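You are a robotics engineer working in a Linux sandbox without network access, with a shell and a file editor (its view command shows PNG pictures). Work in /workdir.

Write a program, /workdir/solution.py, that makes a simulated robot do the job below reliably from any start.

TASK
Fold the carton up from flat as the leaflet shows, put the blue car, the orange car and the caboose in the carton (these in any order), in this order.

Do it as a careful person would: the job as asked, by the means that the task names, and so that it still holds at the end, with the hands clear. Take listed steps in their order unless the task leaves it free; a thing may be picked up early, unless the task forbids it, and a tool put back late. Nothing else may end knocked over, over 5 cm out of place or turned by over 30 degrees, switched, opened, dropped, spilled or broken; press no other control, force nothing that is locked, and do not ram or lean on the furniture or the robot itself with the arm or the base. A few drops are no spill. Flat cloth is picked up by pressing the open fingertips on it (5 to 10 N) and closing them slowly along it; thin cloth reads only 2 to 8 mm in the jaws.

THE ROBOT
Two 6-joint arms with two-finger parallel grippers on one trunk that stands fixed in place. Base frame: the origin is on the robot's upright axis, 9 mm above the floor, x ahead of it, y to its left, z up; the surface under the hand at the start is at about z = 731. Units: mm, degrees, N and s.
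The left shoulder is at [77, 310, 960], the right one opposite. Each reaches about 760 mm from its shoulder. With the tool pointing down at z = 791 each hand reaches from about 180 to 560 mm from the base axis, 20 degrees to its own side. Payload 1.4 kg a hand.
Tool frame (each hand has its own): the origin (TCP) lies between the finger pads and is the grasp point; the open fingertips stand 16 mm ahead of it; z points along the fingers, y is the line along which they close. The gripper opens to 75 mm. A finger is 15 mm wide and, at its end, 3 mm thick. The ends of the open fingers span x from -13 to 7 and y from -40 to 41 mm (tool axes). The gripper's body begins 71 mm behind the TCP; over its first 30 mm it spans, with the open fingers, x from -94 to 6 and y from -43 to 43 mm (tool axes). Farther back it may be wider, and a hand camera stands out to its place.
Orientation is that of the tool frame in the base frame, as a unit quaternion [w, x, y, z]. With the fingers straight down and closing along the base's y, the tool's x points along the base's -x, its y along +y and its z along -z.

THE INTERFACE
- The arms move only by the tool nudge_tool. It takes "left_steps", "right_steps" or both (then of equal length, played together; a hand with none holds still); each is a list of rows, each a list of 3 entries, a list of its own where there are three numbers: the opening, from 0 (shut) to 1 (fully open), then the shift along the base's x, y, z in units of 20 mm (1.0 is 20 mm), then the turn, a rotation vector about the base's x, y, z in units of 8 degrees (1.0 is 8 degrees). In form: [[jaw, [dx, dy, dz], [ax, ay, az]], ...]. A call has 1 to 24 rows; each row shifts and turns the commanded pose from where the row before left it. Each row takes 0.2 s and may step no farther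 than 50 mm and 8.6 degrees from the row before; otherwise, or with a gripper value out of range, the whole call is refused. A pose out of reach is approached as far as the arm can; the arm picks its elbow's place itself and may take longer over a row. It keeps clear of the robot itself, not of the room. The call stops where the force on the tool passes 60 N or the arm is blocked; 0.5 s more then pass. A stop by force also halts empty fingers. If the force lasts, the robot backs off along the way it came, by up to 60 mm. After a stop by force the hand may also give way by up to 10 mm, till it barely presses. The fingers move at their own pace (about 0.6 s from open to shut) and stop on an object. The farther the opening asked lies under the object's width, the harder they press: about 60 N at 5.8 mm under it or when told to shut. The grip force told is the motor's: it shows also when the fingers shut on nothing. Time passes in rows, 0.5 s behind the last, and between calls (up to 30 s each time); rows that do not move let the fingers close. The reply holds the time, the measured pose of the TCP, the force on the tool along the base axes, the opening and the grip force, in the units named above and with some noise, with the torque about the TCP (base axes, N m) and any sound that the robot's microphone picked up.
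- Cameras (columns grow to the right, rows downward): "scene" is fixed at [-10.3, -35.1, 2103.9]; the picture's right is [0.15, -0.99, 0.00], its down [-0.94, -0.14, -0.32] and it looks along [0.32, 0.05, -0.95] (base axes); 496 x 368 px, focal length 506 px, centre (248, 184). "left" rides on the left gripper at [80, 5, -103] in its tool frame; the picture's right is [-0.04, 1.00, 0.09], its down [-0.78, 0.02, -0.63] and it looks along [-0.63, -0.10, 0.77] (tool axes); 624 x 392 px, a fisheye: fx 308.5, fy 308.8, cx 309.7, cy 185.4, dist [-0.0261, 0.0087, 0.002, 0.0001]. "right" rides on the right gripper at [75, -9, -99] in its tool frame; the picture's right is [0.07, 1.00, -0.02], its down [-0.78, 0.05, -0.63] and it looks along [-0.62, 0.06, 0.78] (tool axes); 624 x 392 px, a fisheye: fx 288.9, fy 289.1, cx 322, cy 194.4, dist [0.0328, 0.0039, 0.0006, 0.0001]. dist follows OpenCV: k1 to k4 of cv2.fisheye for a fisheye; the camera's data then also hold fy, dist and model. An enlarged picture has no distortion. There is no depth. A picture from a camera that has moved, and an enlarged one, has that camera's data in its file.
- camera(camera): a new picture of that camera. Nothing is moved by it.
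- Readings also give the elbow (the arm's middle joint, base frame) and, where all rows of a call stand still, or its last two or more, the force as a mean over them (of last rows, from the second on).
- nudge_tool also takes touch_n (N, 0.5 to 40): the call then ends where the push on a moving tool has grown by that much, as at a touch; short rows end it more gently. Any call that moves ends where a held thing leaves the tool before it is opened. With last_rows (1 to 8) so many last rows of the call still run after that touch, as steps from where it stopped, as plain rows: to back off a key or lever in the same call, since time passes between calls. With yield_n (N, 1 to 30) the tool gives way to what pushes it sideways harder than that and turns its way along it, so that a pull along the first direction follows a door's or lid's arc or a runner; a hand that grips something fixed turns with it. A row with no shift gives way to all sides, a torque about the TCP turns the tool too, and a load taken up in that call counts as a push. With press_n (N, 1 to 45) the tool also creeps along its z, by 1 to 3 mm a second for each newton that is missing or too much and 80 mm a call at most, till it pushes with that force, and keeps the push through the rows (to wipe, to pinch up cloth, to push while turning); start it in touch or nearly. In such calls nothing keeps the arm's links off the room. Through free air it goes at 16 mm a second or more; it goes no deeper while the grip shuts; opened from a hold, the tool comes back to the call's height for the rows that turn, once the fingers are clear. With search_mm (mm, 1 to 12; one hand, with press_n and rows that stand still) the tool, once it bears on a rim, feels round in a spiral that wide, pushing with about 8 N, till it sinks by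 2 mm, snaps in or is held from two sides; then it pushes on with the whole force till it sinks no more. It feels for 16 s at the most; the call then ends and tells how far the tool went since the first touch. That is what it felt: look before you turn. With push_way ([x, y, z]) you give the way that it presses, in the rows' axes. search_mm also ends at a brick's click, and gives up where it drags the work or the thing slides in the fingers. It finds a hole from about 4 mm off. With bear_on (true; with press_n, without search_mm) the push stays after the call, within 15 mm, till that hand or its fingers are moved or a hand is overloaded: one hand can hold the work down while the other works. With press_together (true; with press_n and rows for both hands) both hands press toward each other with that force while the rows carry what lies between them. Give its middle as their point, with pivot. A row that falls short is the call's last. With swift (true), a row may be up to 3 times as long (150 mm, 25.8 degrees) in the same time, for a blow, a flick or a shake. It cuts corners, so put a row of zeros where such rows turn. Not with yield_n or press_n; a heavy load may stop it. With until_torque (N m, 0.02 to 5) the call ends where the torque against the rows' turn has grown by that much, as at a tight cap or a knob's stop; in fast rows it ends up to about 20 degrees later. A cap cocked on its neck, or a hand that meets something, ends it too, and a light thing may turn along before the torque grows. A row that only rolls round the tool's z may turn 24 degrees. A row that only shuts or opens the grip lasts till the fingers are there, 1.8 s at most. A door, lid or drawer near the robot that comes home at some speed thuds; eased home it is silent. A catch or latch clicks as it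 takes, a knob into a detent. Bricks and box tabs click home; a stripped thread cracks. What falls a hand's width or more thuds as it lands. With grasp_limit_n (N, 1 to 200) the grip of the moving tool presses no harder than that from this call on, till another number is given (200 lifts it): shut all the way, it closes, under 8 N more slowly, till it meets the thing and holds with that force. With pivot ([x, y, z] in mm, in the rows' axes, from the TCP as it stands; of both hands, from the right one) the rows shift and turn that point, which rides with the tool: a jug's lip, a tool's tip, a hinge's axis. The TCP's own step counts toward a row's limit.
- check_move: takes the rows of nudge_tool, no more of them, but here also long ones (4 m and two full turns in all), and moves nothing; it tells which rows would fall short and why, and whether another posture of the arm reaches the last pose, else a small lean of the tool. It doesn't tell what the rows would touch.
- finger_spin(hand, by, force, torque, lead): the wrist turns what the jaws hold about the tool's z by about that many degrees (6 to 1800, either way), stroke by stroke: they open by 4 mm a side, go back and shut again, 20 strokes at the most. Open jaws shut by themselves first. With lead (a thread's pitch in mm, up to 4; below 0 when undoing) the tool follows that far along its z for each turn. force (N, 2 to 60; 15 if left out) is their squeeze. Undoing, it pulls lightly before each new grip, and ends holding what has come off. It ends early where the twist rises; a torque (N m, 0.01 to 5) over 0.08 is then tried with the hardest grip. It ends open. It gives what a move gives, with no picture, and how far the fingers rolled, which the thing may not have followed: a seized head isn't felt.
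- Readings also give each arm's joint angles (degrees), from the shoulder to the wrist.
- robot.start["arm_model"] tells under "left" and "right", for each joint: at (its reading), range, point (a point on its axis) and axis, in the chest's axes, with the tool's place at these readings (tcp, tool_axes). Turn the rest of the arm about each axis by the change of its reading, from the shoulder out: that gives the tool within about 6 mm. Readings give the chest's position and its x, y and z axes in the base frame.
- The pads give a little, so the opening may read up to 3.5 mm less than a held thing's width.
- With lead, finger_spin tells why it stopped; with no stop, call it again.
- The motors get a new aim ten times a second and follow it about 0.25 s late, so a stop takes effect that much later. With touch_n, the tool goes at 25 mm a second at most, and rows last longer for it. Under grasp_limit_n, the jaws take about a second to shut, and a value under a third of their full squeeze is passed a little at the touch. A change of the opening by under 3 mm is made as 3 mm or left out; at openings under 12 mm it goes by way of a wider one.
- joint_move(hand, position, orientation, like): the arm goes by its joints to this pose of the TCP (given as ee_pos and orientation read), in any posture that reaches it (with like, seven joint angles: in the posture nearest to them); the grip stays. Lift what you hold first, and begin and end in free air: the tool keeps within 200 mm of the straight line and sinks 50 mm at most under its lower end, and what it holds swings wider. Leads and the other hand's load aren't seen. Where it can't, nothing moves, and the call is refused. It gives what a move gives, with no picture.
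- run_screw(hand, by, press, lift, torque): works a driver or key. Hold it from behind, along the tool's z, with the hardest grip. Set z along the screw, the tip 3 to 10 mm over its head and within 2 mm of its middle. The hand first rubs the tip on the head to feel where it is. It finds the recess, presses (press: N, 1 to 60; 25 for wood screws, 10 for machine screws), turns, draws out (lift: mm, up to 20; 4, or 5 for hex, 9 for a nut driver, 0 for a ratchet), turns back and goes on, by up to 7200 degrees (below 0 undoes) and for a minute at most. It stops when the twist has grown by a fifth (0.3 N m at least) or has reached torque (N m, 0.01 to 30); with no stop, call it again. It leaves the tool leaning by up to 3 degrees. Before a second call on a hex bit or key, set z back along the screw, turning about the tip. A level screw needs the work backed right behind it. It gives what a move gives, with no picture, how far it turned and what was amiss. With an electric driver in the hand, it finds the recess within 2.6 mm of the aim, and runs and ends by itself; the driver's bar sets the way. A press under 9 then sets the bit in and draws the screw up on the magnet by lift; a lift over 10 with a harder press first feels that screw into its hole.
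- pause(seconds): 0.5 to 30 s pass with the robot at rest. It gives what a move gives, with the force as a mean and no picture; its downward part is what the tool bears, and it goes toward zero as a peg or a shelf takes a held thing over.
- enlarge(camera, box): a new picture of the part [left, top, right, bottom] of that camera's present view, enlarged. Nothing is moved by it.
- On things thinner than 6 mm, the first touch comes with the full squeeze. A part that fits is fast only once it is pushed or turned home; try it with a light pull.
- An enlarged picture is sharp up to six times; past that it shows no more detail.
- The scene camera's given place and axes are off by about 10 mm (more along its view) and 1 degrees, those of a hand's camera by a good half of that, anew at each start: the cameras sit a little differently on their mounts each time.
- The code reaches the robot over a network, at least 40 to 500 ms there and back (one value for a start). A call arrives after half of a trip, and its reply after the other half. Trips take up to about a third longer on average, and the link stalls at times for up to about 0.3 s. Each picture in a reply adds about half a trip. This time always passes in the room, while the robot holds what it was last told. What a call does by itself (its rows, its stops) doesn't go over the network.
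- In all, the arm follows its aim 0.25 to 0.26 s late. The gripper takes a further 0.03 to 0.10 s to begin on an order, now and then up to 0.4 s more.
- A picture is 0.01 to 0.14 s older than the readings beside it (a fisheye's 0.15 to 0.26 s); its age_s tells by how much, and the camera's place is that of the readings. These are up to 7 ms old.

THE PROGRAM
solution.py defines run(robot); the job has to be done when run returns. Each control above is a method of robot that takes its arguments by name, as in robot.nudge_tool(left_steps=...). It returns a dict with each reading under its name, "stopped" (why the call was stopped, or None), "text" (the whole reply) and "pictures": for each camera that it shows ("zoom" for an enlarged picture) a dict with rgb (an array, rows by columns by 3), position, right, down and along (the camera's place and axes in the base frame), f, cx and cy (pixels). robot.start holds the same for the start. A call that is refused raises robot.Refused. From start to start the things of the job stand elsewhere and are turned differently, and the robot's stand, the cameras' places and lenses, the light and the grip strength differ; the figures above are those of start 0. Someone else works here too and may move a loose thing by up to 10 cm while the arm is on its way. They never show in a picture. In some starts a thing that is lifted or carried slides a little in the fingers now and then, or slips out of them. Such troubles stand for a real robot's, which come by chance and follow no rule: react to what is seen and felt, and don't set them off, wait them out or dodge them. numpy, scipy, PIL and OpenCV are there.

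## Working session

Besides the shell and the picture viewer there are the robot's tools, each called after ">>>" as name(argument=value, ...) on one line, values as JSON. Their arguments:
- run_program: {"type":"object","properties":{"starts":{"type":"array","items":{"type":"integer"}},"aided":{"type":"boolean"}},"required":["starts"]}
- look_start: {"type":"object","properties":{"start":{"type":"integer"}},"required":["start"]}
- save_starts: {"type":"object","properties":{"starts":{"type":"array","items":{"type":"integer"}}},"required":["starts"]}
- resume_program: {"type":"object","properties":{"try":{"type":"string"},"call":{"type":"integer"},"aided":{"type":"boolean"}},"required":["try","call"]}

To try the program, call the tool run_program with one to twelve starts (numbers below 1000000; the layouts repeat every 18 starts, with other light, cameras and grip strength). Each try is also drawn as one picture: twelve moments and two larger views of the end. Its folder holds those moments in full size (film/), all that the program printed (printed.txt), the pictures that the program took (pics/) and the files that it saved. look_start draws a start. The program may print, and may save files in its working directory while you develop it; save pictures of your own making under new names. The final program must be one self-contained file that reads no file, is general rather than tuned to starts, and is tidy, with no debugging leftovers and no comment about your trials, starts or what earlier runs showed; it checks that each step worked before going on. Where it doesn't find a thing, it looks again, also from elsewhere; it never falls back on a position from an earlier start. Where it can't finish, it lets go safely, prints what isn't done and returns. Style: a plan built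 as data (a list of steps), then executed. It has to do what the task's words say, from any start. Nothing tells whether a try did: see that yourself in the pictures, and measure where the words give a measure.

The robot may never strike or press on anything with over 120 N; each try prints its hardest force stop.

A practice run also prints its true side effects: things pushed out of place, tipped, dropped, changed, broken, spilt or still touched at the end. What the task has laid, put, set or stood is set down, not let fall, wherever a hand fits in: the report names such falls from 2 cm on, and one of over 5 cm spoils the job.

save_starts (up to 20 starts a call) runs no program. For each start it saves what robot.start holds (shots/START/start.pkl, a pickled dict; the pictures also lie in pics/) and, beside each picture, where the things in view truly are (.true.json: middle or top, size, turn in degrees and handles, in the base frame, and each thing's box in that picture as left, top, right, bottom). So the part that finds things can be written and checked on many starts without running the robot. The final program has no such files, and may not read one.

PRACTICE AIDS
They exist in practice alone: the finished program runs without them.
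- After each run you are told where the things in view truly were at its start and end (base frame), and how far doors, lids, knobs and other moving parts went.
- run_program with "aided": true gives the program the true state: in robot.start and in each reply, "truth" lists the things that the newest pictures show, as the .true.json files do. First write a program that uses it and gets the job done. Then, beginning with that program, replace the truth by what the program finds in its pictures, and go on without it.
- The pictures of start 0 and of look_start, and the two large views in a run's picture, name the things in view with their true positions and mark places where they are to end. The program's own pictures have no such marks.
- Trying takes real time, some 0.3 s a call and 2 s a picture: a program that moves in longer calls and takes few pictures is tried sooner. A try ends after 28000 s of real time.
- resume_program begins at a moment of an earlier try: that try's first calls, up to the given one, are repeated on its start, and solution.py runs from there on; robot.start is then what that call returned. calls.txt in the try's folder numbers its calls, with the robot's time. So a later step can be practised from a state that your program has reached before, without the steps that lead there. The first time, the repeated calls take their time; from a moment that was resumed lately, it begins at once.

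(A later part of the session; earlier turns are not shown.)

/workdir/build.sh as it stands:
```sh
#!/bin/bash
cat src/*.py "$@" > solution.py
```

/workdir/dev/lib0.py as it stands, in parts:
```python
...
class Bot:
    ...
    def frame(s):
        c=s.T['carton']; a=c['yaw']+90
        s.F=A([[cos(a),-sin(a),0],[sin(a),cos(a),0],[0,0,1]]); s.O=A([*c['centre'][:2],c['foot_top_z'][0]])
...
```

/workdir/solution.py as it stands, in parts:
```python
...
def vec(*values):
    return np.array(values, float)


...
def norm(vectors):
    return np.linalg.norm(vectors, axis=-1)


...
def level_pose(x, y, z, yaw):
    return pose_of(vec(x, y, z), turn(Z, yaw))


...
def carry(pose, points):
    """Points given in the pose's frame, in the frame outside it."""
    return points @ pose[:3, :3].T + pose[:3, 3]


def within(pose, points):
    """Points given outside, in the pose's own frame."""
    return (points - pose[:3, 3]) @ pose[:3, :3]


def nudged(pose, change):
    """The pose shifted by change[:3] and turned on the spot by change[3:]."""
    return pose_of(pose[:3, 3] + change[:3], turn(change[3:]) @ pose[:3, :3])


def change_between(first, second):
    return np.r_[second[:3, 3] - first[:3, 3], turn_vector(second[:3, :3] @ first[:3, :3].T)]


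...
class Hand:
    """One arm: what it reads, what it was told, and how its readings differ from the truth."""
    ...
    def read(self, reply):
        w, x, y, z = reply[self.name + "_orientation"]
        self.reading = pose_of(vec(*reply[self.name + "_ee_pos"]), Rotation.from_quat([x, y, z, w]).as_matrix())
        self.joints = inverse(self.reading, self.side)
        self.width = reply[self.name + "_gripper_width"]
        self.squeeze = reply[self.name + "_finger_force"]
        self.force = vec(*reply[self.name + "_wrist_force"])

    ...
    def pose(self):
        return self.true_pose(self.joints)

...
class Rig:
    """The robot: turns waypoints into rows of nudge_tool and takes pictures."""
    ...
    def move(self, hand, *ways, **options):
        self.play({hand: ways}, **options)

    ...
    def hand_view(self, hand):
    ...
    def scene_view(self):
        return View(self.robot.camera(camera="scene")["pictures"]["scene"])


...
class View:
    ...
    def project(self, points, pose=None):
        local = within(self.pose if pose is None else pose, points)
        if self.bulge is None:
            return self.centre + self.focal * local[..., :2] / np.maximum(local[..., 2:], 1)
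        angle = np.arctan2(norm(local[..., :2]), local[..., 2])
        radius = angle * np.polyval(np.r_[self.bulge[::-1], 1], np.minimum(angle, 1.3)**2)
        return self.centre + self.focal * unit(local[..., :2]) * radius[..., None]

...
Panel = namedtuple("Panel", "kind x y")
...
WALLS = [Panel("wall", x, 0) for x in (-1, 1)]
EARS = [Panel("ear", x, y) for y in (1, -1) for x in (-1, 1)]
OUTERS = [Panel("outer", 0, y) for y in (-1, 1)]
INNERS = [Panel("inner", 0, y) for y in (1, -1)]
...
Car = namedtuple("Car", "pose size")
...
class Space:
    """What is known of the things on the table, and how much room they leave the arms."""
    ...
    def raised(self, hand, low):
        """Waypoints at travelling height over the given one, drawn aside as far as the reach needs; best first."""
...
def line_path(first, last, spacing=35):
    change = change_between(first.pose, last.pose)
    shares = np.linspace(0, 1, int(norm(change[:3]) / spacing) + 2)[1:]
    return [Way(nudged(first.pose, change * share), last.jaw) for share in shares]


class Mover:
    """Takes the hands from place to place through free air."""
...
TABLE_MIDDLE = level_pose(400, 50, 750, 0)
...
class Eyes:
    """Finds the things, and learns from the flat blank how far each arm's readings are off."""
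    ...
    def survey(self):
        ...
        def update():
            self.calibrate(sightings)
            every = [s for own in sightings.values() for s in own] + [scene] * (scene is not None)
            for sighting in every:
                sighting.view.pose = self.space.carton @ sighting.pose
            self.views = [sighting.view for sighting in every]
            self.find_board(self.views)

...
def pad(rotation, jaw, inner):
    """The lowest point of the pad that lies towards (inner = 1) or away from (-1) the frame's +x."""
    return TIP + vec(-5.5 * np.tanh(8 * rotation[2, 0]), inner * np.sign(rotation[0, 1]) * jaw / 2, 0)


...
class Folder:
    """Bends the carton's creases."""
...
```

```bash
cd /workdir && cat src/60_eyes.py; cat dev/dbg.py dev/t1.py tools/env.py tools/dry.py tmp/a.py tools/mkstate.py
```

```text
# ---------------------------------------------------------------- looking

TABLE_MIDDLE = level_pose(400, 50, 750, 0)
FINGERTIPS = vec((6.8, 39.8, 15.7), (6.8, -39.8, 15.7))
# A camera's pose in the frame of the flat blank, as fitted to one of its pictures.
Sighting = namedtuple("Sighting", "view pose covariance")


def sight_blank(view, guess, span, yaws):
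    image = 0.4 * (view.paleness(0.7) - greenness(view))
    carton, _ = match_outline([view], [image], guess, blank_shape(), span, yaws, 5)
    reaches = (4, 3, 2) if view.bulge is None else (14, 10, 6, 3, 2)
    pose, covariance, share = fit_camera(view, *blank_outline(), np.linalg.inv(carton) @ view.pose, reaches)
    return Sighting(view, pose, covariance) if share > (0.5 if view.bulge is None else 0.75) else None


class Eyes:
    """Finds the things, and learns from the flat blank how far each arm's readings are off."""

    def __init__(self, rig, space, mover):
        self.rig, self.space, self.mover = rig, space, mover
        self.random = np.random.default_rng(0)
        self.lenses = {hand: rig.hand_view(hand) for hand in rig.hands}
        self.views = []

    def viewpoints(self, hand, targets, distances=(220, 340)):
        """Poses from which the hand's camera sees much of the target points."""
        lens, options = self.lenses[hand], []
        for _ in range(500):
            yaw, ahead, left, distance, right, up = self.random.uniform(
                (-100, -25, -25, distances[0], -0.5, 0), (100, 35, 25, distances[1], 0.5, 0.5))
            pose = pose_of(np.zeros(3), downward(yaw, ahead, left))
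            pose[:3, 3] = targets.mean(0) - carry(pose @ lens.mount, distance * unit(vec(right, -up, 1)))
            camera = pose @ lens.mount
            if pose[2, 3] < self.space.board[2, 3] + 70:
                continue
            lines = np.linspace(targets, camera[:3, 3], 8)
            free = (box_distance(lines, *BEAM) > -10).all(0)
            share = (lens.shows(lens.project(targets, camera)) & free).mean()
            steepness = unit(camera[:3, 3] - targets.mean(0))[2]
            options.append(Option(100 * (1 - share) + 60 * (1 - steepness), hand, [Way(pose, FULL_JAW)], share))
        return self.space.rank(options, self.space.standing(), enough=50)

    def look_from(self, option):
        self.mover.travel(option.hand, option.ways)
        self.rig.move(option.hand, *option.ways * 2)
        return self.rig.hand_view(option.hand)

    def find_board(self, views):
        plain = carry(self.space.carton, np.array(list(product(range(-100, 101, 20), range(-140, 141, 20), [CARD]))))
        for view in views:
            view.take_white(plain)
        mat, images = vec((1, 1), (-1, 1), (-1, -1), (1, -1)) * (BOARD_HALF - 5), list(map(greenness, views))
        rough, _ = match_outline(views, images, self.space.carton, mat, 110, np.arange(-30, 31, 1.5), 5)
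        self.space.board, _ = match_outline(views, images, rough, mat, 30, np.arange(-2, 2.1, 0.4), 2.5)

    def calibrate(self, sightings):
        """Fits the blank's place and both arms' errors to the sightings of each hand."""
        tips = {}
        for hand, own in sightings.items():
            if len(own) > 1:
                views = [sighting.view for sighting in own]
                tips[hand] = find_fingertips(views, views[0].project(FINGERTIPS, views[0].mount))

        def misses(values):
            to_blank, result = np.linalg.inv(level_pose(*values[:4])), []
            for hand, errors in zip(self.rig.hands, np.split(values[4:], 2)):
                result.append((errors - Hand.USUAL_ERRORS) / Hand.ERROR_SPREAD)
                for view, pose, covariance in sightings[hand]:
                    spread = np.linalg.cholesky(covariance + np.diag([0.6] * 3 + [0.15] * 3)**2)
                    result.append(np.linalg.solve(spread, change_between(pose, to_blank @ hand.camera_pose(view, errors))))
                if tips.get(hand) is not None:
                    seen = view.project(FINGERTIPS, nudged(view.mount, errors[Hand.MOUNT]))
                    result.append(2 * (seen - tips[hand]).ravel())
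            return np.concatenate(result)

        place = np.r_[self.space.carton[:3, 3], yaw_of(self.space.carton)]
        values = least_squares(misses, np.r_[place, self.rig.left.errors, self.rig.right.errors]).x
        self.space.carton = level_pose(*values[:4])
        self.rig.left.errors, self.rig.right.errors = np.split(values[4:], 2)

    def survey(self):
        sightings = {hand: [] for hand in self.rig.hands}
        scene = sight_blank(self.rig.scene_view(), TABLE_MIDDLE, 230, np.arange(-48, 49, 3))
        for hand, view in self.lenses.items():
            sightings[hand] += filter(None, [sight_blank(view, TABLE_MIDDLE, 230, np.arange(-48, 49, 3))])

        def update():
            self.calibrate(sightings)
            every = [s for own in sightings.values() for s in own] + [scene] * (scene is not None)
            for sighting in every:
                sighting.view.pose = self.space.carton @ sighting.pose
            self.views = [sighting.view for sighting in every]
            self.find_board(self.views)

        update()
        for hand in self.rig.hands:
            options = self.viewpoints(hand, carry(self.space.carton, blank_outline()[0][::6]))[:60]
            postures = hand.solve([option.ways[0] for option in options])[0]
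            visited = [self.lenses[hand].joints]
            while len(sightings[hand]) < 6 and len(visited) < 10:
                novelty = cdist(postures, visited, w=(3, 3, 3, 2, 2, 0.5)).min(1)
                pick = np.argmax(60 * novelty - [option.cost for option in options])
                visited.append(postures[pick])
                view = self.look_from(options[pick])
                sightings[hand] += filter(None, [sight_blank(view, self.space.carton, 130, np.arange(-21, 22, 3))])
        update()


import pickle
np.set_printoptions(suppress=True,precision=1,linewidth=200)
class Spy:
    def __init__(s,r): s.r=r; s.start=r.start; s.Refused=r.Refused; s.T={}; s.n=0; s.note(r.start); s.seen=set(); s.pics=[]
    def note(s,r):
        for t in r.get('truth',[]): s.T[t['name']]=t
    def __getattr__(s,k):
        def f(**kw):
            r=getattr(s.r,k)(**kw); s.note(r); s.n+=1
            if k=='nudge_tool':
                for l in r['text'].split('\n'):
                    if not l.startswith(('time_s','stops so far','left_','right_','chest','left joints allow','right joints allow','hardest')): print('  !',s.n,l[:170])
            return r
        return f
G={}
def tpose(t,top=0): return level_pose(*t['centre'][:2],t['foot_top_z'][top],t['yaw']+90)
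def tfolds():
    T=G['spy'].T; g=lambda n:T.get('carton '+n,{}).get('now',0); S={1:'left ',-1:'right '}; F={-1:'front ',1:'back '}
    f={p:g(F[p.x]+'wall') for p in WALLS}; f.update({p:g(S[p.y]+F[p.x]+'ear') for p in EARS}); f.update({p:g(S[p.y]+'outer wall') for p in OUTERS})
    f.update({p:g(S[p.y]+'wall top')+g(S[p.y]+'inner wall') for p in INNERS}); return f
def DBG(tag,hand,frame,inner,goal=None):
    T=G['spy'].T; R=frame[:3,:3].T@hand.pose[:3,:3]; c=T.get('carton')
    p=within(frame,carry(hand.pose,pad(R,hand.width,inner)))
    if goal is not None: p=frame[:3,:3].T@(hand.pose[:3,3]-goal.pose[:3,3])
    now={''.join(w[0] for w in n.split()[1:]):round(t['now']) for n,t in sorted(T.items()) if n.startswith('carton') and 'now' in t}
    if c: now['c']=(*map(int,c['centre']),int(c['yaw']))
    ang=' '.join('%s=%s'%(k,v) for k,v in now.items() if v!=G.get('now',{}).get(k,0)); G['now']=now
    if 'hook' in G and tag[0]=='w': G['hook']()
    print(G['spy'].n,tag,hand.name[0],p,'w%.0f g%.0f'%(hand.width,hand.squeeze),'F',(frame[:3,:3].T@hand.force).round().astype(int),ang)
def SPLIT(n): return [(a,min(n,a+G.get('split',99))) for a in range(0,n,G.get('split',99))]
def zoom(rig,P,mm=150):
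    v=G['scene']; u=v.project(P); h=mm*v.focal[0]/norm(P-v.pose[:3,3])
    rig.robot.enlarge(camera='scene',box=[max(0,u[0]-h*1.35),max(0,u[1]-h),min(496,u[0]+h*1.35),min(368,u[1]+h)])
def tcars(space):
    T=G['spy'].T; d=G['shift']
    for n in('blue car','orange car','caboose'):
        if n in T: space.cars[n]=Car(level_pose(*(vec(*T[n]['centre'])+d),T[n]['yaw']),vec(*T[n]['size']))
def save(rig,space,eyes):
    pickle.dump(dict(n=G['spy'].n,T=G['spy'].T,hands=[(h.errors,h.command,h.jaw) for h in rig.hands],carton=space.carton,board=space.board,folds={tuple(k):v for k,v in space.folds.items()},shift=G['shift']),open('state_%d.pkl'%G['spy'].n,'wb'))
def boot(robot,state=None):
    G['spy']=spy=Spy(robot); rig=Rig(spy); space=Space(TABLE_MIDDLE,TABLE_MIDDLE); mover=Mover(rig,space); eyes=Eyes(rig,space,mover); G['scene']=rig.scene_view()
    if state:
        s=pickle.loads(state); spy.T={**s['T'],**spy.T}; spy.n+=s['n']; space.carton,space.board,G['shift']=s['carton'],s['board'],s['shift']; space.folds={Panel(*k):v for k,v in s['folds'].items()}
        for h,v in zip(rig.hands,s['hands']): h.errors,h.command,h.jaw=v
    else:
        eyes.survey(); d=change_between(tpose(spy.T['carton']),space.carton); G['shift']=d[:3]
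        print('carton',d,'board',change_between(tpose(spy.T['stock box kit board'],1),space.board)-d)
    tcars(space); save(rig,space,eyes)
    return rig,space,mover,eyes,Folder(rig,space,mover)
def hzoom(rig,eyes,hand,P,h=60):
    v=eyes.lenses[hand]; u=v.project(P,hand.pose@nudged(v.mount,hand.errors[Hand.MOUNT])); u=np.clip(u,h,v.size-h)
    rig.robot.enlarge(camera=hand.name,box=[u[0]-h,u[1]-h,u[0]+h,u[1]+h])
def run(robot):
    rig,space,mover,eyes,f=boot(robot,globals().get("STATE")); G["split"]=16
    def done(): save(rig,space,eyes)
    def lift(p):
        for k in range(3):
            if f.lift_edge(p): break
    for w in WALLS: lift(w); f.raise_wall(w); done()
    G['split']=12
    for e in EARS: f.tuck_ear(e); done()
    for o in OUTERS: lift(Panel("inner",0,o.y)); G["split"]=5; f.raise_side(o); done()
    G['split']=3
    for i in INNERS: f.roll_side(i); done()
import glob,pickle,sys,json,time
sys.path.insert(0,'tools')
for _f in sorted(glob.glob('src/*.py')): exec(compile(open(_f).read(),_f,'exec'))
np.set_printoptions(suppress=True,precision=1,linewidth=170)
from truths import truth
def tpose(t,top=0): return level_pose(*t['centre'][:2],t['foot_top_z'][top],t['yaw']+90)
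class Fake:
    def __init__(s,st): s.start=st
    def camera(s,camera): return s.start
def start(s): return pickle.load(open(f'shots/{s}/start.pkl','rb'))
# planner without the simulator: hands go exactly where they are told
exec(open('tools/env.py').read())
def DBG(*a): pass
def SPLIT(w,n=0): return [(0,len(w))]
def _play(self,paths,*a,**k):
    for h,w in paths.items():
        h.joints=h.solve([w[-1]])[0][0]; h.reading=h.command=forward(h.joints,h.side)[0]; h.jaw=w[-1].jaw; h.width=max(h.jaw,h.jaw+12 if h.jaw in(50,52.5) else 0)
    self.clicks+=2*(k.get('grasp_limit_n')==8)
Rig.play=_play
class NoEyes:
    def confirm_carton(s,h): pass
def dry(s,state=None):
    rig=Rig(Fake(start(s))); T=truth(s); space=Space(tpose(T['carton']),tpose(T['stock box kit board'],1))
    for n in('blue car','orange car','caboose'):
        if n in T: space.cars[n]=Car(level_pose(*T[n]['centre'],T[n]['yaw']),vec(*T[n]['size']))
    if state:
        st=pickle.load(open(state,'rb')); space.folds={Panel(*k):v for k,v in st['folds'].items()}
    mover=Mover(rig,space)
    return rig,space,mover,Folder(rig,space,mover,NoEyes())
exec(open('tools/dry.py').read())
_team=Moves.team; LOG=[]
def team(self,*a):
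    r=_team(self,*a); LOG.append('%s%s'%(r[0].hand.name[0],'+'.join('%.0f'%o.cost for o in r))); return r
Moves.team=team
_p=Moves.pinches
def pinches(self,p):
    r=_p(self,p); LOG.append('P%s%.0f'%(r[0].hand.name[0],r[0].cost) if r else 'P-'); return r
Moves.pinches=pinches
for a in sys.argv[1:]:
    s,*d=map(int,a.split(',')); rig,space,mover,f=dry(s); t=time.time(); LOG.clear()
    if d: space.carton=space.board@level_pose(d[0],d[1],0,d[2])
    for fn,p,after in [(f.raise_wall,w,{w:70}) for w in WALLS]+[(f.tuck_ear,e,{e:77}) for e in EARS]+[(f.raise_side,w,dict(zip(side_flap(w),(54,30)))) for w in OUTERS]+[(f.roll_side,i,dict(zip(whole_side(i)+WALLS,(90,180,90,90,87,87)))) for i in INNERS]:
        try: fn(p)
        except Trouble as e:
            LOG.append('FAIL(%s %d %d: %s)'%(*p,str(e)[:12] if not isinstance(e,NoRoom) else '')); space.folds.update(after)
            for h in rig.hands: rig.move(h,Way(pose_of(vec(270,h.side*300,980),downward()),75))
    print(a,space.carton[:2,3].round(),round(yaw_of(space.carton)),' '.join(LOG),'%.0fs'%(time.time()-t),flush=True)
import sys,glob,os
p=sys.argv[1]
if not p.endswith('.pkl'):
    fs=glob.glob('runs/%s*/state_*.pkl'%p); n=lambda f:int(f.split('_')[-1][:-4]); lim=int(sys.argv[2]) if len(sys.argv)>2 else 1e9
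    p=max([f for f in fs if n(f)<=lim],key=n); print(p)
d=open(p,'rb').read(); open('dev/state.py','w').write('STATE=%r\n'%d)
```

```bash
cd /workdir && cat src/70_folding.py
```

```text
# ---------------------------------------------------------------- folding

HOLD_FORCE = 30.0


def pad(rotation, jaw, inner):
    """The lowest point of the pad that lies towards (inner = 1) or away from (-1) the frame's +x."""
    return TIP + vec(-5.5 * np.tanh(8 * rotation[2, 0]), inner * np.sign(rotation[0, 1]) * jaw / 2, 0)


def across_crease(yaw, lean, tilt=0.0):
    """Jaws closing along the frame's x, leaning along the crease, the hand tilted inwards over it."""
    return turn(Y, tilt) @ turn(X, lean) @ downward(yaw)


def ray(angle):
    """Along a panel that has been folded this far, in the frame that faces it."""
    return vec(-cos(angle), 0, sin(angle))


def with_ears(wall):
    return [wall] + [ear for ear in EARS if ear.x == wall.x]


def side_flap(panel):
    return [Panel("outer", 0, panel.y), Panel("inner", 0, panel.y)]


def whole_side(panel):
    return side_flap(panel) + [ear for ear in EARS if ear.y == panel.y]


def flap_edge(y, upright, roll):
    """The side flap's free edge, with the outer wall so far up and the inner wall so far rolled."""
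    return (vec(-SIDE_HINGE, y, CARD / 2) + WALL_HEIGHT * ray(upright) + (INNER_HINGE - TOP_HINGE) * ray(upright + roll / 2)
            + (SIDE_EDGE - INNER_HINGE) * ray(upright + roll) - CARD / 2 * ray(upright + roll + 90))


def on_flap(frame, y, rotation, shape, jaw, inner, depth):
    """A fingertip pushing the side flap on, so far below the flap's edge."""
    heading, steepest = sum(shape), np.degrees(np.arctan2(-rotation[2, 2], rotation[0, 2]))
    push = np.interp(heading, (0, 40, 90, 160, 225, 245), (0.5, 1.5, 2.2, 3.2, 3.2, 0))
    force = push * ray(np.interp(heading, (0, 90, 160, 225, 270), (90, 180, 230, 285, 360)))
    force -= np.interp(heading, (40, 80), (4, 0)) * ray(shape[0] + shape[1] / 2)
    at = pad(rotation, jaw + np.interp(heading, (90, 180), (10, 0)) * (inner > 0), inner)
    return way(frame, flap_edge(y, *shape) - depth * ray(max(heading, steepest)), rotation, jaw, at, force)


class Moves:
    """Works out the ways in which the hands could bend each crease, best first."""

    def __init__(self, rig, space):
        self.rig, self.space = rig, space

    def stances(self, places, tilts):
        """Hands, places along a crease and turns of the tool to choose from."""
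        return product(self.rig.hands, places, (90, -90), range(-40, 41, 10), tilts)

    def pinches(self, panel):
        """The open fingers stand astride a flat panel's edge and the crease next to it, and tilt."""
        space, options = self.space, []
        frame = space.carton @ facing(panel)
        edge, span, places = (WALL_EDGE, 67, range(-90, 91, 30)) if panel.x else (SIDE_EDGE, 69.5, (-12, 0, 12))
        for hand, y, yaw, lean, angle in self.stances(places, (32, 36) if panel.x else (32, 44)):
            rotation = across_crease(yaw, lean, -2.5)
            pin = pad(rotation, FULL_JAW, 1)
            landed = way(frame, vec(span - FULL_JAW - edge, y, 0), rotation, FULL_JAW, pad(rotation, FULL_JAW, -1))
            tilted = way(frame, within(frame, carry(landed.pose, pin)), turn(Y, angle) @ rotation, span, pin, -HOLD_FORCE * Z)
            rim = BOARD_HALF[0] - abs(within(space.board, carry(frame, vec(-edge, y, 0)))[0])
            cost = abs(lean) / 2 + abs(y) / 15 + np.interp(rim, (-25, -8, 8, 18), (15, 60, 60, 0)) + 44 - angle
            options.append(Option(cost, hand, [shifted(landed, 16 * Z), landed, tilted], angle))
        return space.rank(options, space.standing(whole_side(panel) if panel.y else [panel]))

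    def wall_sweeps(self, wall, farthest=152):
        """A pad takes the lifted edge and sweeps the wall far past upright, since it springs back."""
        space, options = self.space, []
        frame, start = space.carton @ facing(wall), space.folds[wall]
        angles = np.linspace(start, farthest, 13)
        for hand, y, yaw, lean, tilt in self.stances((-90, -60, 0, 60, 90), (-20, -10, 0)):
            rotation, crease = across_crease(yaw, lean, tilt), vec(-WALL_HINGE, y, CARD / 2)

            def reach(angle, jaw, force=np.zeros(3), gap=0.0):
                depth = np.interp(angle, (40, 80), (min(17, WALL_HEIGHT * sin(start) - 2), 17))
                point = crease + WALL_HEIGHT * ray(angle) - depth * ray(max(angle, 90 + tilt)) - gap * X
                return way(frame, point - CARD / 2 * sin(angle) * X, rotation, jaw, pad(rotation, jaw, -1), force)

            ways = [shifted(reach(start, FULL_JAW, gap=12), 22 * Z), reach(start, FULL_JAW, -3 * Z, gap=12)]
            for angle in angles:
                bend = crease_torque(angle, start, 2 * EAR_HINGE) / (WALL_HEIGHT if angle < 90 + tilt else 44)
                force = bend * ray(angle + 90) - np.interp(angle, (35, 70), (6, 1)) * ray(angle)
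                ways.append(reach(angle, np.interp(angle, (30, 90), (FULL_JAW, 34)), force))
            ways += [ways[-1]] + [reach(angle, 34) for angle in (125, 95, 60)]
            ways.append(shifted(ways[-1], 35 * Z))
            options.append(Option(abs(lean) / 2 + (tilt + 20) / 3 + abs(y) / 30, hand, ways))
        moving = [rim_points(with_ears(wall), {**space.folds, wall: angle}) for angle in angles[-5:]]
        return self.with_pin(space.rank(options, space.standing(with_ears(wall))), moving)

    def ear_sweeps(self, ear, farthest=158):
        """The shut fingers sweep an ear in and on, so that it springs back to nearly square."""
        space, wall, options = self.space, Panel("wall", ear.x, 0), []
        start, leaning, touch = space.folds[ear], min(space.folds[wall], 70), vec(ear.x * 118, ear.y * 153, CARD / 2)
        angles = np.r_[start - 22, np.linspace(start, farthest, 11), 115, 80, 50]
        stages = [{ear: angle, wall: np.interp(angle, (100, farthest), (leaning, 54))} for angle in angles]
        plates = [space.carton @ panel_pose(ear, folds) for folds in stages]
        pushes = [0] + [crease_torque(angle, start, 56) / 46 + 0.5 for angle in angles[1:-3]] + [0] * 3
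        ridges = np.vstack([along(tip, root, 2) for tip, root in FINGER_RIDGES])
        ridges = np.vstack([ridges, ridges * (1, -1, 1)]) - TIP
        for yaw, ahead, left in product(range(-120, 121, 30), (-20, -10, 0, 12, 24, 36), (-24, -12, 0, 12, 24)):
            rotation = space.carton[:3, :3] @ downward(yaw, ahead, left)
            ways, overhang = [], []
            for plate, push in zip(plates, pushes):
                local = plate[:3, :3].T @ rotation
                finger = ridges @ local.T
                lead = finger[finger[:, 0] * ear.x < 20, 2].max()
                ways.append(way(plate, touch - (lead + CARD / 2) * Z, local, 0, force=push * Z))
                overhang.append(lead)
            ways = [shifted(ways[0], 35 * Z), *ways, shifted(ways[-1], 35 * Z)]
            cost = np.hypot(ahead, left) / 3 + max(overhang[4:]) / 2 + overhang[-4]
            options += [Option(cost, hand, ways) for hand in self.rig.hands]
        moving = [rim_points([ear], folds) for folds in stages[-8:-3:2]]
        return self.with_pin(space.rank(options, space.standing([ear]), enough=8), moving)

    def side_sweeps(self, outer):
        """A pad takes the lifted side flap, slides down to the outer wall and pushes that past upright."""
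        space, flap, options = self.space, side_flap(outer), []
        frame, start = space.carton @ facing(outer), vec(*[space.folds[panel] for panel in flap])
        below = np.clip(flap_edge(0, *start)[2], 0, 30)
        for hand, y, yaw, lean, tilt in self.stances((-66, -10, 0, 10, 66), (-20, -10, 0)):
            rotation = across_crease(yaw, lean, tilt)
            ways = [on_flap(frame, y, rotation, shape, FULL_JAW, -1, np.interp(shape.sum(), (35, 80), (below, 30)))
                    for shape in np.linspace(start, (42, 40), 7)]
            outside = shifted(ways[0], -(8 + below / 3) * frame[:3, 0])
            ways[0] = pushing(ways[0], TIP, -3 * Z * (below < 15))
            ways += [way(frame, vec(-SIDE_HINGE - out, y, z), rotation, 65, pad(rotation, 65, -1), push * X) for out, z, push in (
                (35, 68, 2.5), (18, 60, 3), (0, 54, 4), (-12, 50, 5), (-23, 47, 6.5), (-23, 47, 6.5), (10, 58, 0), (55, 66, 0))]
            ways = [shifted(outside, (below + 12) * Z), pushing(outside, TIP, -6 * Z * (below < 15)), *ways,
                    shifted(ways[-1], 60 * Z - 10 * frame[:3, 0])]
            options.append(Option(abs(lean) / 2 + (tilt + 20) / 2 + abs(y) / 6, hand, ways))
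        moving = [rim_points(flap, dict(zip(flap, (angle, 40)))) for angle in (90, 115)]
        return self.with_pin(space.rank(options, space.standing(whole_side(outer))), moving)

    def rolls(self, inner):
        """One finger rolls the inner wall over and down, and the other backs the outer wall.

        The ear of a wall that leans out would prop the inner wall up, so the other hand holds
        one wall upright till the inner wall lies over its ear, and then the other wall.
        """
        space, flap, options = self.space, side_flap(inner), []
        frame, start = space.carton @ facing(inner), vec(*[space.folds[panel] for panel in flap])
        lying = np.clip(start[1], 55, 100)
        for hand, y, yaw, lean, tilt in self.stances((-25, 0, 25), (-20, -10)):
            rotation = across_crease(yaw, lean, tilt)
            over = [on_flap(frame, y, rotation, shape, 14, 1, 33) for shape in np.linspace(start, (90, lying), 6)]
            outside = shifted(over[0], -28 * frame[:3, 0])
            over = [shifted(outside, 40 * Z), outside, *over]
            over += [on_flap(frame, y, rotation, (90, lying + more), jaw, 1, 33) for more, jaw in ((3, 30), (7, 45), (11, 45))]
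            down = []
            for roll in np.linspace(lying + 15, 145, 8):
                reach, slant = np.interp(roll, (70, 145), (26, 44)), np.interp(roll, (120, 145), (tilt, -8))
                jaw = (10 + reach * sin(roll)) / cos(slant) + 2
                down.append(on_flap(frame, y, across_crease(yaw, lean, slant), (90, roll), jaw, 1, 58 - reach))
            for jaw, slant, z in ((35, 0, 23), (34, 3, 14), (29, 3, 14), (24, 2, 15), (18, 1, 17), (13, 0, 19), (13, 0, 21)):
                rotation, behind = across_crease(yaw, lean, slant), SIDE_HINGE + CARD / 2 + 45 * sin(slant)
                down += [way(frame, vec(-behind, y, z), rotation, jaw, pad(rotation, jaw, -1))] * 2
            options.append(Option(abs(lean) / 2 + (tilt + 20) / 2 + abs(y) / 5, hand, over + down, len(over)))
        moving = [rim_points(flap, dict(zip(flap, (95, roll)))) for roll in range(40, 160, 20)]
        kinds = [lambda hand, wall=wall: self.clamps(hand, wall, moving) for wall in WALLS]
        if min(space.folds[wall] for wall in WALLS) > 82:
            kinds = [lambda hand: sorted((hold for wall in WALLS for hold in self.clamps(hand, wall, moving)), key=cost_of)]
        return self.team(space.rank(options, space.standing(whole_side(inner)), enough=8), *kinds)

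    def in_the_way(self, moving, without=()):
        return np.vstack([self.space.standing(without), carry(self.space.carton, np.vstack(moving))])

    def pins(self, hand, moving):
        """The shut fingers press the floor down, clear of the card that is to move."""
        options = []
        for x, y, yaw, ahead, left in product(
                (-40, -15, 15, 40), (-25, 0, 25, 50, 75), (-60, -30, 0, 30, 60), (-10, 0, 12, 24, 36), (0, 12, 24, 36)):
            rotation = downward(yaw, ahead, -hand.side * left)
            pressed = way(self.space.carton, vec(x, hand.side * y, CARD), rotation, 0, force=-HOLD_FORCE * Z)
            options.append(Option(np.hypot(ahead, left) / 2 + np.hypot(x, y) / 10 + abs(yaw) / 30, hand, [pressed]))
        return [option._replace(ways=[shifted(option.ways[0], rise * Z) for rise in (12, 0)] + option.ways)
                for option in self.space.rank(options, self.in_the_way(moving), enough=10)]

    def clamps(self, hand, wall, moving):
        """The fingers close round a wall, which sets it upright, and press the floor down at its foot."""
        frame, options = self.space.carton @ facing(wall), []
        out = 38 * cos(self.space.folds[wall])
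        for y, yaw, lean in product(range(-75, 76, 15), (90, -90), range(-40, 41, 10)):
            rotation = across_crease(yaw, lean)
            ways = [way(frame, vec(-WALL_HINGE - share * out, y, z), rotation, jaw, pad(rotation, 0, 1)) for share, z, jaw in (
                (0.8, 80, 65), (0.8, 14, 65), (1, 14, 14 + out), (0.5, 14, 9 + out / 2), (0, 14, 5), (0, 12, 5), (0, CARD, 5))]
            options.append(Option(abs(lean) / 2 + abs(y) / 20, hand, ways + [pushing(ways[-1], TIP, -HOLD_FORCE * Z)], wall))
        return self.space.rank(options, self.in_the_way(moving, [wall]), enough=10)

    def with_pin(self, options, moving):
        return self.team(options, lambda hand: self.pins(hand, moving))

    def team(self, options, *kinds):
        """The best of the options that leaves the other hand room for a hold of each kind, and those holds."""
        holds = {hand: [kind(self.rig.other(hand)) for kind in kinds] for hand in {option.hand for option in options}}
        teams = []
        for work in options[:60]:
            if teams and work.cost > best(teams).cost:
                break
            balls, chosen = swept(work.hand, work.ways[::2]), []
            for own in holds[work.hand]:
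                fitting = []
                for hold in own:
                    if fitting and hold.cost > best(fitting).cost:
                        break
                    gap = gap_between(balls, swept(hold.hand, [hold.ways[0], hold.ways[-1]]))
                    if gap > 0:
                        fitting.append(hold._replace(cost=hold.cost + max(0, 12 - gap)))
                chosen += sorted(fitting, key=cost_of)[:1]
            if len(chosen) == len(kinds):
                teams.append(Option(work.cost + sum(map(cost_of, chosen)), None, None, (work, *chosen)))
        return best(teams).choice


class Folder:
    """Bends the carton's creases."""

    def __init__(self, rig, space, mover, eyes):
        self.rig, self.space, self.mover, self.eyes = rig, space, mover, eyes
        self.moves = Moves(rig, space)

    def arrive(self, option, planned, other_stays=False):
        """Goes to an option's first waypoint, and moves the option to where that hand then sees the carton."""
        def updated():
            correction = self.space.carton @ np.linalg.inv(planned)
            return [w._replace(pose=correction @ w.pose) for w in option.ways]

        self.mover.travel(option.hand, updated(), other_stays)
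        self.eyes.confirm_carton(option.hand)
        self.rig.settle(option.hand, updated()[0])
        return option._replace(ways=updated())

    def lift_edge(self, panel):
        """One fingertip pins the card while the other squeezes the panel's edge; tilting the hand prises it up."""
        _, hand, (_, landed, tilted), angle = self.arrive(best(self.moves.pinches(panel)), self.space.carton)
        rig, frame, shut = self.rig, self.space.carton @ facing(panel), tilted.jaw - 17

        def pressing(waypoint, hook_force):
            rotation = frame[:3, :3].T @ waypoint.pose[:3, :3]
            pinned = pushing(waypoint._replace(jaw=shut), pad(rotation, tilted.jaw, 1), -HOLD_FORCE * Z)
            return pushing(pinned, pad(rotation, tilted.jaw, -1), hook_force * Z)

        rig.move(hand, landed, pushing(landed, TIP, -18 * Z), step=4)
        DBG('land', hand, frame, -1)
        astride = shifted(hand.here, 0.4 * (landed.jaw - tilted.jaw) * frame[:3, 0])
        rig.move(hand, pressing(astride, -5)._replace(jaw=landed.jaw), *[pressing(astride, f) for f in (-5, -4, -3, -2, -2)],
                 grasp_limit_n=12)
        DBG('close', hand, frame, -1)
        rotation = frame[:3, :3].T @ hand.pose[:3, :3]
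        pin = pad(rotation, hand.width + 3, 1)
        pivot = within(frame, carry(hand.pose, pin))
        rig.move(hand, *[pressing(way(frame, pivot, turn(Y, tilt) @ rotation, shut, pin), 3)
                         for tilt in np.r_[1, np.linspace(3, angle, 7)]])
        DBG('tilt', hand, frame, -1)
        held = shut + 3 < hand.width < landed.jaw - 3
        free = shifted(hand.here, 5 * Z)._replace(jaw=landed.jaw)
        rig.move(hand, free, free, shifted(free, 30 * Z), grasp_limit_n=200)
        DBG('rel', hand, frame, -1)
        if held:
            self.space.folds[panel] = sprung_back(angle - 3 if panel.x else angle - 18)
        return held

    def take_hold(self, hold):
        """Lands the holding hand and presses from where it has come to rest."""
        hand = hold.hand
        self.rig.move(hand, *hold.ways[1:-1], pushing(hold.ways[-2], TIP, -14 * Z), step=10)
        pinned = pushing(hand.here, TIP, -HOLD_FORCE * Z)
        self.rig.move(hand, pinned, step=10)
        DBG('hold', hand, self.space.carton, 0)
        if hold.choice:
            self.space.folds[hold.choice] = UPRIGHT
        return pinned

    def let_go(self, hold):
        loose = shifted(hold.hand.here, 8 * Z)
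        self.rig.move(hold.hand, loose, loose._replace(jaw=hold.ways[0].jaw), hold.ways[0], step=20)

    def against(self, holder, pinned, worker, ways, step):
        """Plays the worker's waypoints while the holder pushes the other way."""
        counter = [pushing(pinned, TIP, -0.7 * w.wrench[:3] * (1, 1, 0)) for w in ways]
        for a, b in SPLIT(ways):
            self.rig.play({worker: ways[a:b], holder: counter[a:b]}, step)
            DBG('w%d' % b, worker, self.space.carton, 0, ways[b - 1])

    def sweep(self, work, hold):
        planned = self.space.carton
        hold = self.arrive(hold, planned)
        pinned = self.take_hold(hold)
        work = self.arrive(work, planned, other_stays=True)
        self.against(hold.hand, pinned, work.hand, work.ways, 9)
        self.let_go(hold)

    def raise_wall(self, wall):
        if self.space.folds[wall] > 14 or self.lift_edge(wall):
            self.sweep(*self.moves.wall_sweeps(wall))
            self.space.folds[wall] = sprung_back(137)

    def tuck_ear(self, ear):
        self.sweep(*self.moves.ear_sweeps(ear))
        self.space.folds[ear] = sprung_back(150)

    def raise_side(self, outer):
        folds, (_, inner) = self.space.folds, side_flap(outer)
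        if flap_edge(0, folds[outer], folds[inner])[2] > 16 or self.lift_edge(inner):
            self.sweep(*self.moves.side_sweeps(outer))
            self.space.folds.update({outer: sprung_back(108), inner: 30})

    def roll_side(self, inner):
        planned = self.space.carton
        work, hold, *further = self.moves.rolls(inner)
        hold = self.arrive(hold, planned)
        pinned = self.take_hold(hold)
        work = self.arrive(work, planned, other_stays=True)
        self.against(hold.hand, pinned, work.hand, work.ways[:work.choice], 10)
        self.space.folds.update(zip(whole_side(inner), (90, 62, 90, 90)))
        for second in further:
            self.let_go(hold)
            hold = self.arrive(second, planned, other_stays=True)
            pinned = self.take_hold(hold)
        for a, b in SPLIT(work.ways[work.choice:], 4):
            self.rig.move(work.hand, *work.ways[work.choice:][a:b], step=10)
            DBG('d%d' % b, work.hand, self.space.carton, 0, work.ways[work.choice:][b - 1])
        self.seat_tabs(work.hand, work.ways[-1], inner)
        self.let_go(hold)

    def seat_tabs(self, hand, astride, inner):
        """The pads take the doubled wall lightly and wipe down it, which drags the tabs into their slots."""
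        rig, clicks = self.rig, self.rig.clicks
        for stroke, (squeeze, push) in enumerate(((8, 16), (8, 20), (14, 26), (22, 32))):
            if stroke > 1 and rig.clicks - clicks > 1:
                break
            rig.move(hand, *[astride._replace(jaw=0)] * 4, grasp_limit_n=squeeze)
            low = pushing(shifted(astride, -17 * Z)._replace(jaw=0), TIP, -push * Z)
            rig.move(hand, low, low, low, step=4)
            DBG('seat', hand, self.space.carton, 0)
            rig.move(hand, *[hand.here._replace(jaw=14)] * 2, astride._replace(jaw=14), step=8, grasp_limit_n=200)
        rig.move(hand, astride._replace(jaw=26), shifted(astride, 65 * Z)._replace(jaw=26), step=25)
        DBG('off', hand, self.space.carton, 0)
        locked = rig.clicks > clicks
        self.space.folds.update(zip(side_flap(inner), (90, 180) if locked else (55, 100)))
```

View /workdir/start0/pics/000_scene.png

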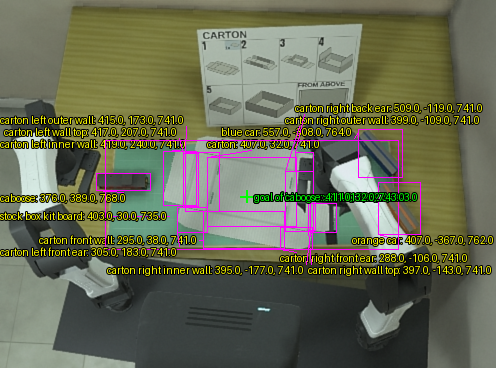

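```bash
cd /workdir && cat > dev/dbg.py <<'EOF'
import pickle,time,zlib
np.set_printoptions(suppress=True,precision=1,linewidth=200)
class Spy:
    def __init__(s,r): s.r=r; s.start=r.start; s.Refused=r.Refused; s.T={}; s.n=0; s.note(r.start); s.seen=set(); s.pics=[]; s.t=0
    def note(s,r):
        for t in r.get('truth',[]): s.T[t['name']]=t
        s.t=r.get('time_s',0) or getattr(s,'t',0)
    def __getattr__(s,k):
        def f(**kw):
            r=getattr(s.r,k)(**kw); s.note(r); s.n+=1
            if k=='nudge_tool':
                for l in r['text'].split('\n'):
                    if not l.startswith(('time_s','stops so far','left_','right_','chest','left joints allow','right joints allow','hardest')): print('  !',s.n,l[:170])
            if k in('camera','enlarge') and 'space' in G:
                rig,space=G['rig'],G['space']
                pickle.dump(dict(n=s.n,cam=kw['camera'],pic=list(r['pictures'].values())[0],T=s.T,shift=G['shift'],hands=[(h.errors,h.reading,h.width,h.jaw) for h in rig.hands],
                    carton=space.carton,board=space.board,folds={tuple(k):v for k,v in space.folds.items()},tag=G.get('tag')),open('view_%03d.pkl'%s.n,'wb'))
            return r
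        return f
G={}
def tpose(t,top=0): return level_pose(*t['centre'][:2],t['foot_top_z'][top],t['yaw']+90)
def tfolds(T=None):
    T=T or G['spy'].T; g=lambda n:T.get('carton '+n,{}).get('now',0); S={1:'left ',-1:'right '}; F={-1:'front ',1:'back '}
    f={p:g(F[p.x]+'wall') for p in WALLS}; f.update({p:g(S[p.y]+F[p.x]+'ear') for p in EARS}); f.update({p:g(S[p.y]+'outer wall') for p in OUTERS})
    f.update({p:g(S[p.y]+'wall top')+g(S[p.y]+'inner wall') for p in INNERS}); return f
def angles():
    T=G['spy'].T; c=T.get('carton')
    now={''.join(w[0] for w in n.split()[1:]):round(t['now']) for n,t in sorted(T.items()) if n.startswith('carton') and 'now' in t}
    if c: now['c']=(*map(int,c['centre']),int(c['yaw']))
    ang=' '.join('%s=%s'%(k,v) for k,v in now.items() if v!=G.get('now',{}).get(k,0)); G['now']=now
    return ang
def DBG(tag,hand,frame,inner,goal=None):
    R=frame[:3,:3].T@hand.pose[:3,:3]
    p=within(frame,carry(hand.pose,pad(R,hand.width,inner)))
    if goal is not None: p=frame[:3,:3].T@(hand.pose[:3,3]-goal.pose[:3,3])
    if 'hook' in G and tag[0]=='w': G['hook']()
    print(G['spy'].n,tag,hand.name[0],p,'w%.0f g%.0f'%(hand.width,hand.squeeze),'F',(frame[:3,:3].T@hand.force).round().astype(int),angles())
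def SPLIT(w,n=0): k=G.get('split',99) if not n or G.get('split',99)==99 else n; return [(a,min(len(w),a+k)) for a in range(0,len(w),k)]
def zoom(rig,P,mm=150):
    v=G['scene']; u=v.project(P); h=mm*v.focal[0]/norm(P-v.pose[:3,3])
    rig.robot.enlarge(camera='scene',box=[max(0,u[0]-h*1.35),max(0,u[1]-h),min(496,u[0]+h*1.35),min(368,u[1]+h)])
def tcars(space):
    T=G['spy'].T; d=G['shift']
    for n in('blue car','orange car','caboose'):
        if n in T: space.cars[n]=Car(d@level_pose(*T[n]['centre'],T[n]['yaw']),vec(*T[n]['size']))
def tcarton(space):
    p=G['shift']@tpose(G['spy'].T['carton']); p[2,3]=space.carton[2,3]; space.carton=p
def save(rig,space,eyes):
    pickle.dump(dict(n=G['spy'].n,T=G['spy'].T,hands=[(h.errors,h.command,h.jaw) for h in rig.hands],carton=space.carton,board=space.board,folds={tuple(k):v for k,v in space.folds.items()},shift=G['shift']),open('state_%d.pkl'%G['spy'].n,'wb'))
def boot(robot,state=None):
    G['spy']=spy=Spy(robot); rig=Rig(spy); space=Space(TABLE_MIDDLE,TABLE_MIDDLE); mover=Mover(rig,space); eyes=Eyes(rig,space,mover); G['scene']=rig.scene_view()
    if state:
        s=pickle.loads(state); spy.T={**s['T'],**spy.T}; spy.n+=s['n']; space.carton,space.board,G['shift']=s['carton'],s['board'],s['shift']; space.folds={Panel(*k):v for k,v in s['folds'].items()}
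        for h,v in zip(rig.hands,s['hands']): h.errors,h.command,h.jaw=v
    else:
        eyes.survey(); d=change_between(tpose(spy.T['carton']),space.carton); G['shift']=space.carton@np.linalg.inv(tpose(spy.T['carton']))
        print('carton',d,'board',change_between(tpose(spy.T['stock box kit board'],1),space.board)-d)
    G['rig'],G['space']=rig,space
    tcars(space); save(rig,space,eyes)
    return rig,space,mover,eyes,Folder(rig,space,mover,eyes)
def hzoom(rig,eyes,hand,P,h=60):
    v=eyes.lenses[hand]; u=v.project(P,hand.pose@nudged(v.mount,hand.errors[Hand.MOUNT])); u=np.clip(u,h,v.size-h)
    rig.robot.enlarge(camera=hand.name,box=[u[0]-h,u[1]-h,u[0]+h,u[1]+h])
EOF
cat > dev/t1.py <<'EOF'
def _confirm(self,hand):
    self.rig.hand_view(hand); tcarton(self.space)
Eyes.confirm_carton=_confirm
def run(robot):
    rig,space,mover,eyes,f=boot(robot,globals().get("STATE"))
    def look():
        G['tag']='look'
        for h in rig.hands:
            up=space.raised(h,h.here)
            if up: rig.move(h,*line_path(h.here,up[0]))
        for h in rig.hands: rig.hand_view(h)
        rig.scene_view(); tcarton(space); space.folds.update(tfolds()); tcars(space); save(rig,space,eyes); G['tag']=None
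        print(G['spy'].n,'t%.0f'%G['spy'].t,'LOOK',[round(v) for v in space.folds.values()],angles())
    for items,act,least,split in((WALLS,f.raise_wall,55,16),(EARS,f.tuck_ear,62,12),(OUTERS,f.raise_side,42,5),(INNERS,f.roll_side,170,3)):
        G['split']=split
        for k in range(len(items)+4):
            todo=[p for p in items if space.folds[p]<least]
            if not todo: break
            for p in todo:
                print('==',p)
                try: act(p); break
                except NoRoom: print('noroom')
                except Trouble as e: print('TROUBLE',e); break
            else: return
            look()
        else: return
EOF
./build.sh dev/dbg.py dev/t1.py; python3 -c "import ast;ast.parse(open('solution.py').read())"
```

```text
(no output)
```

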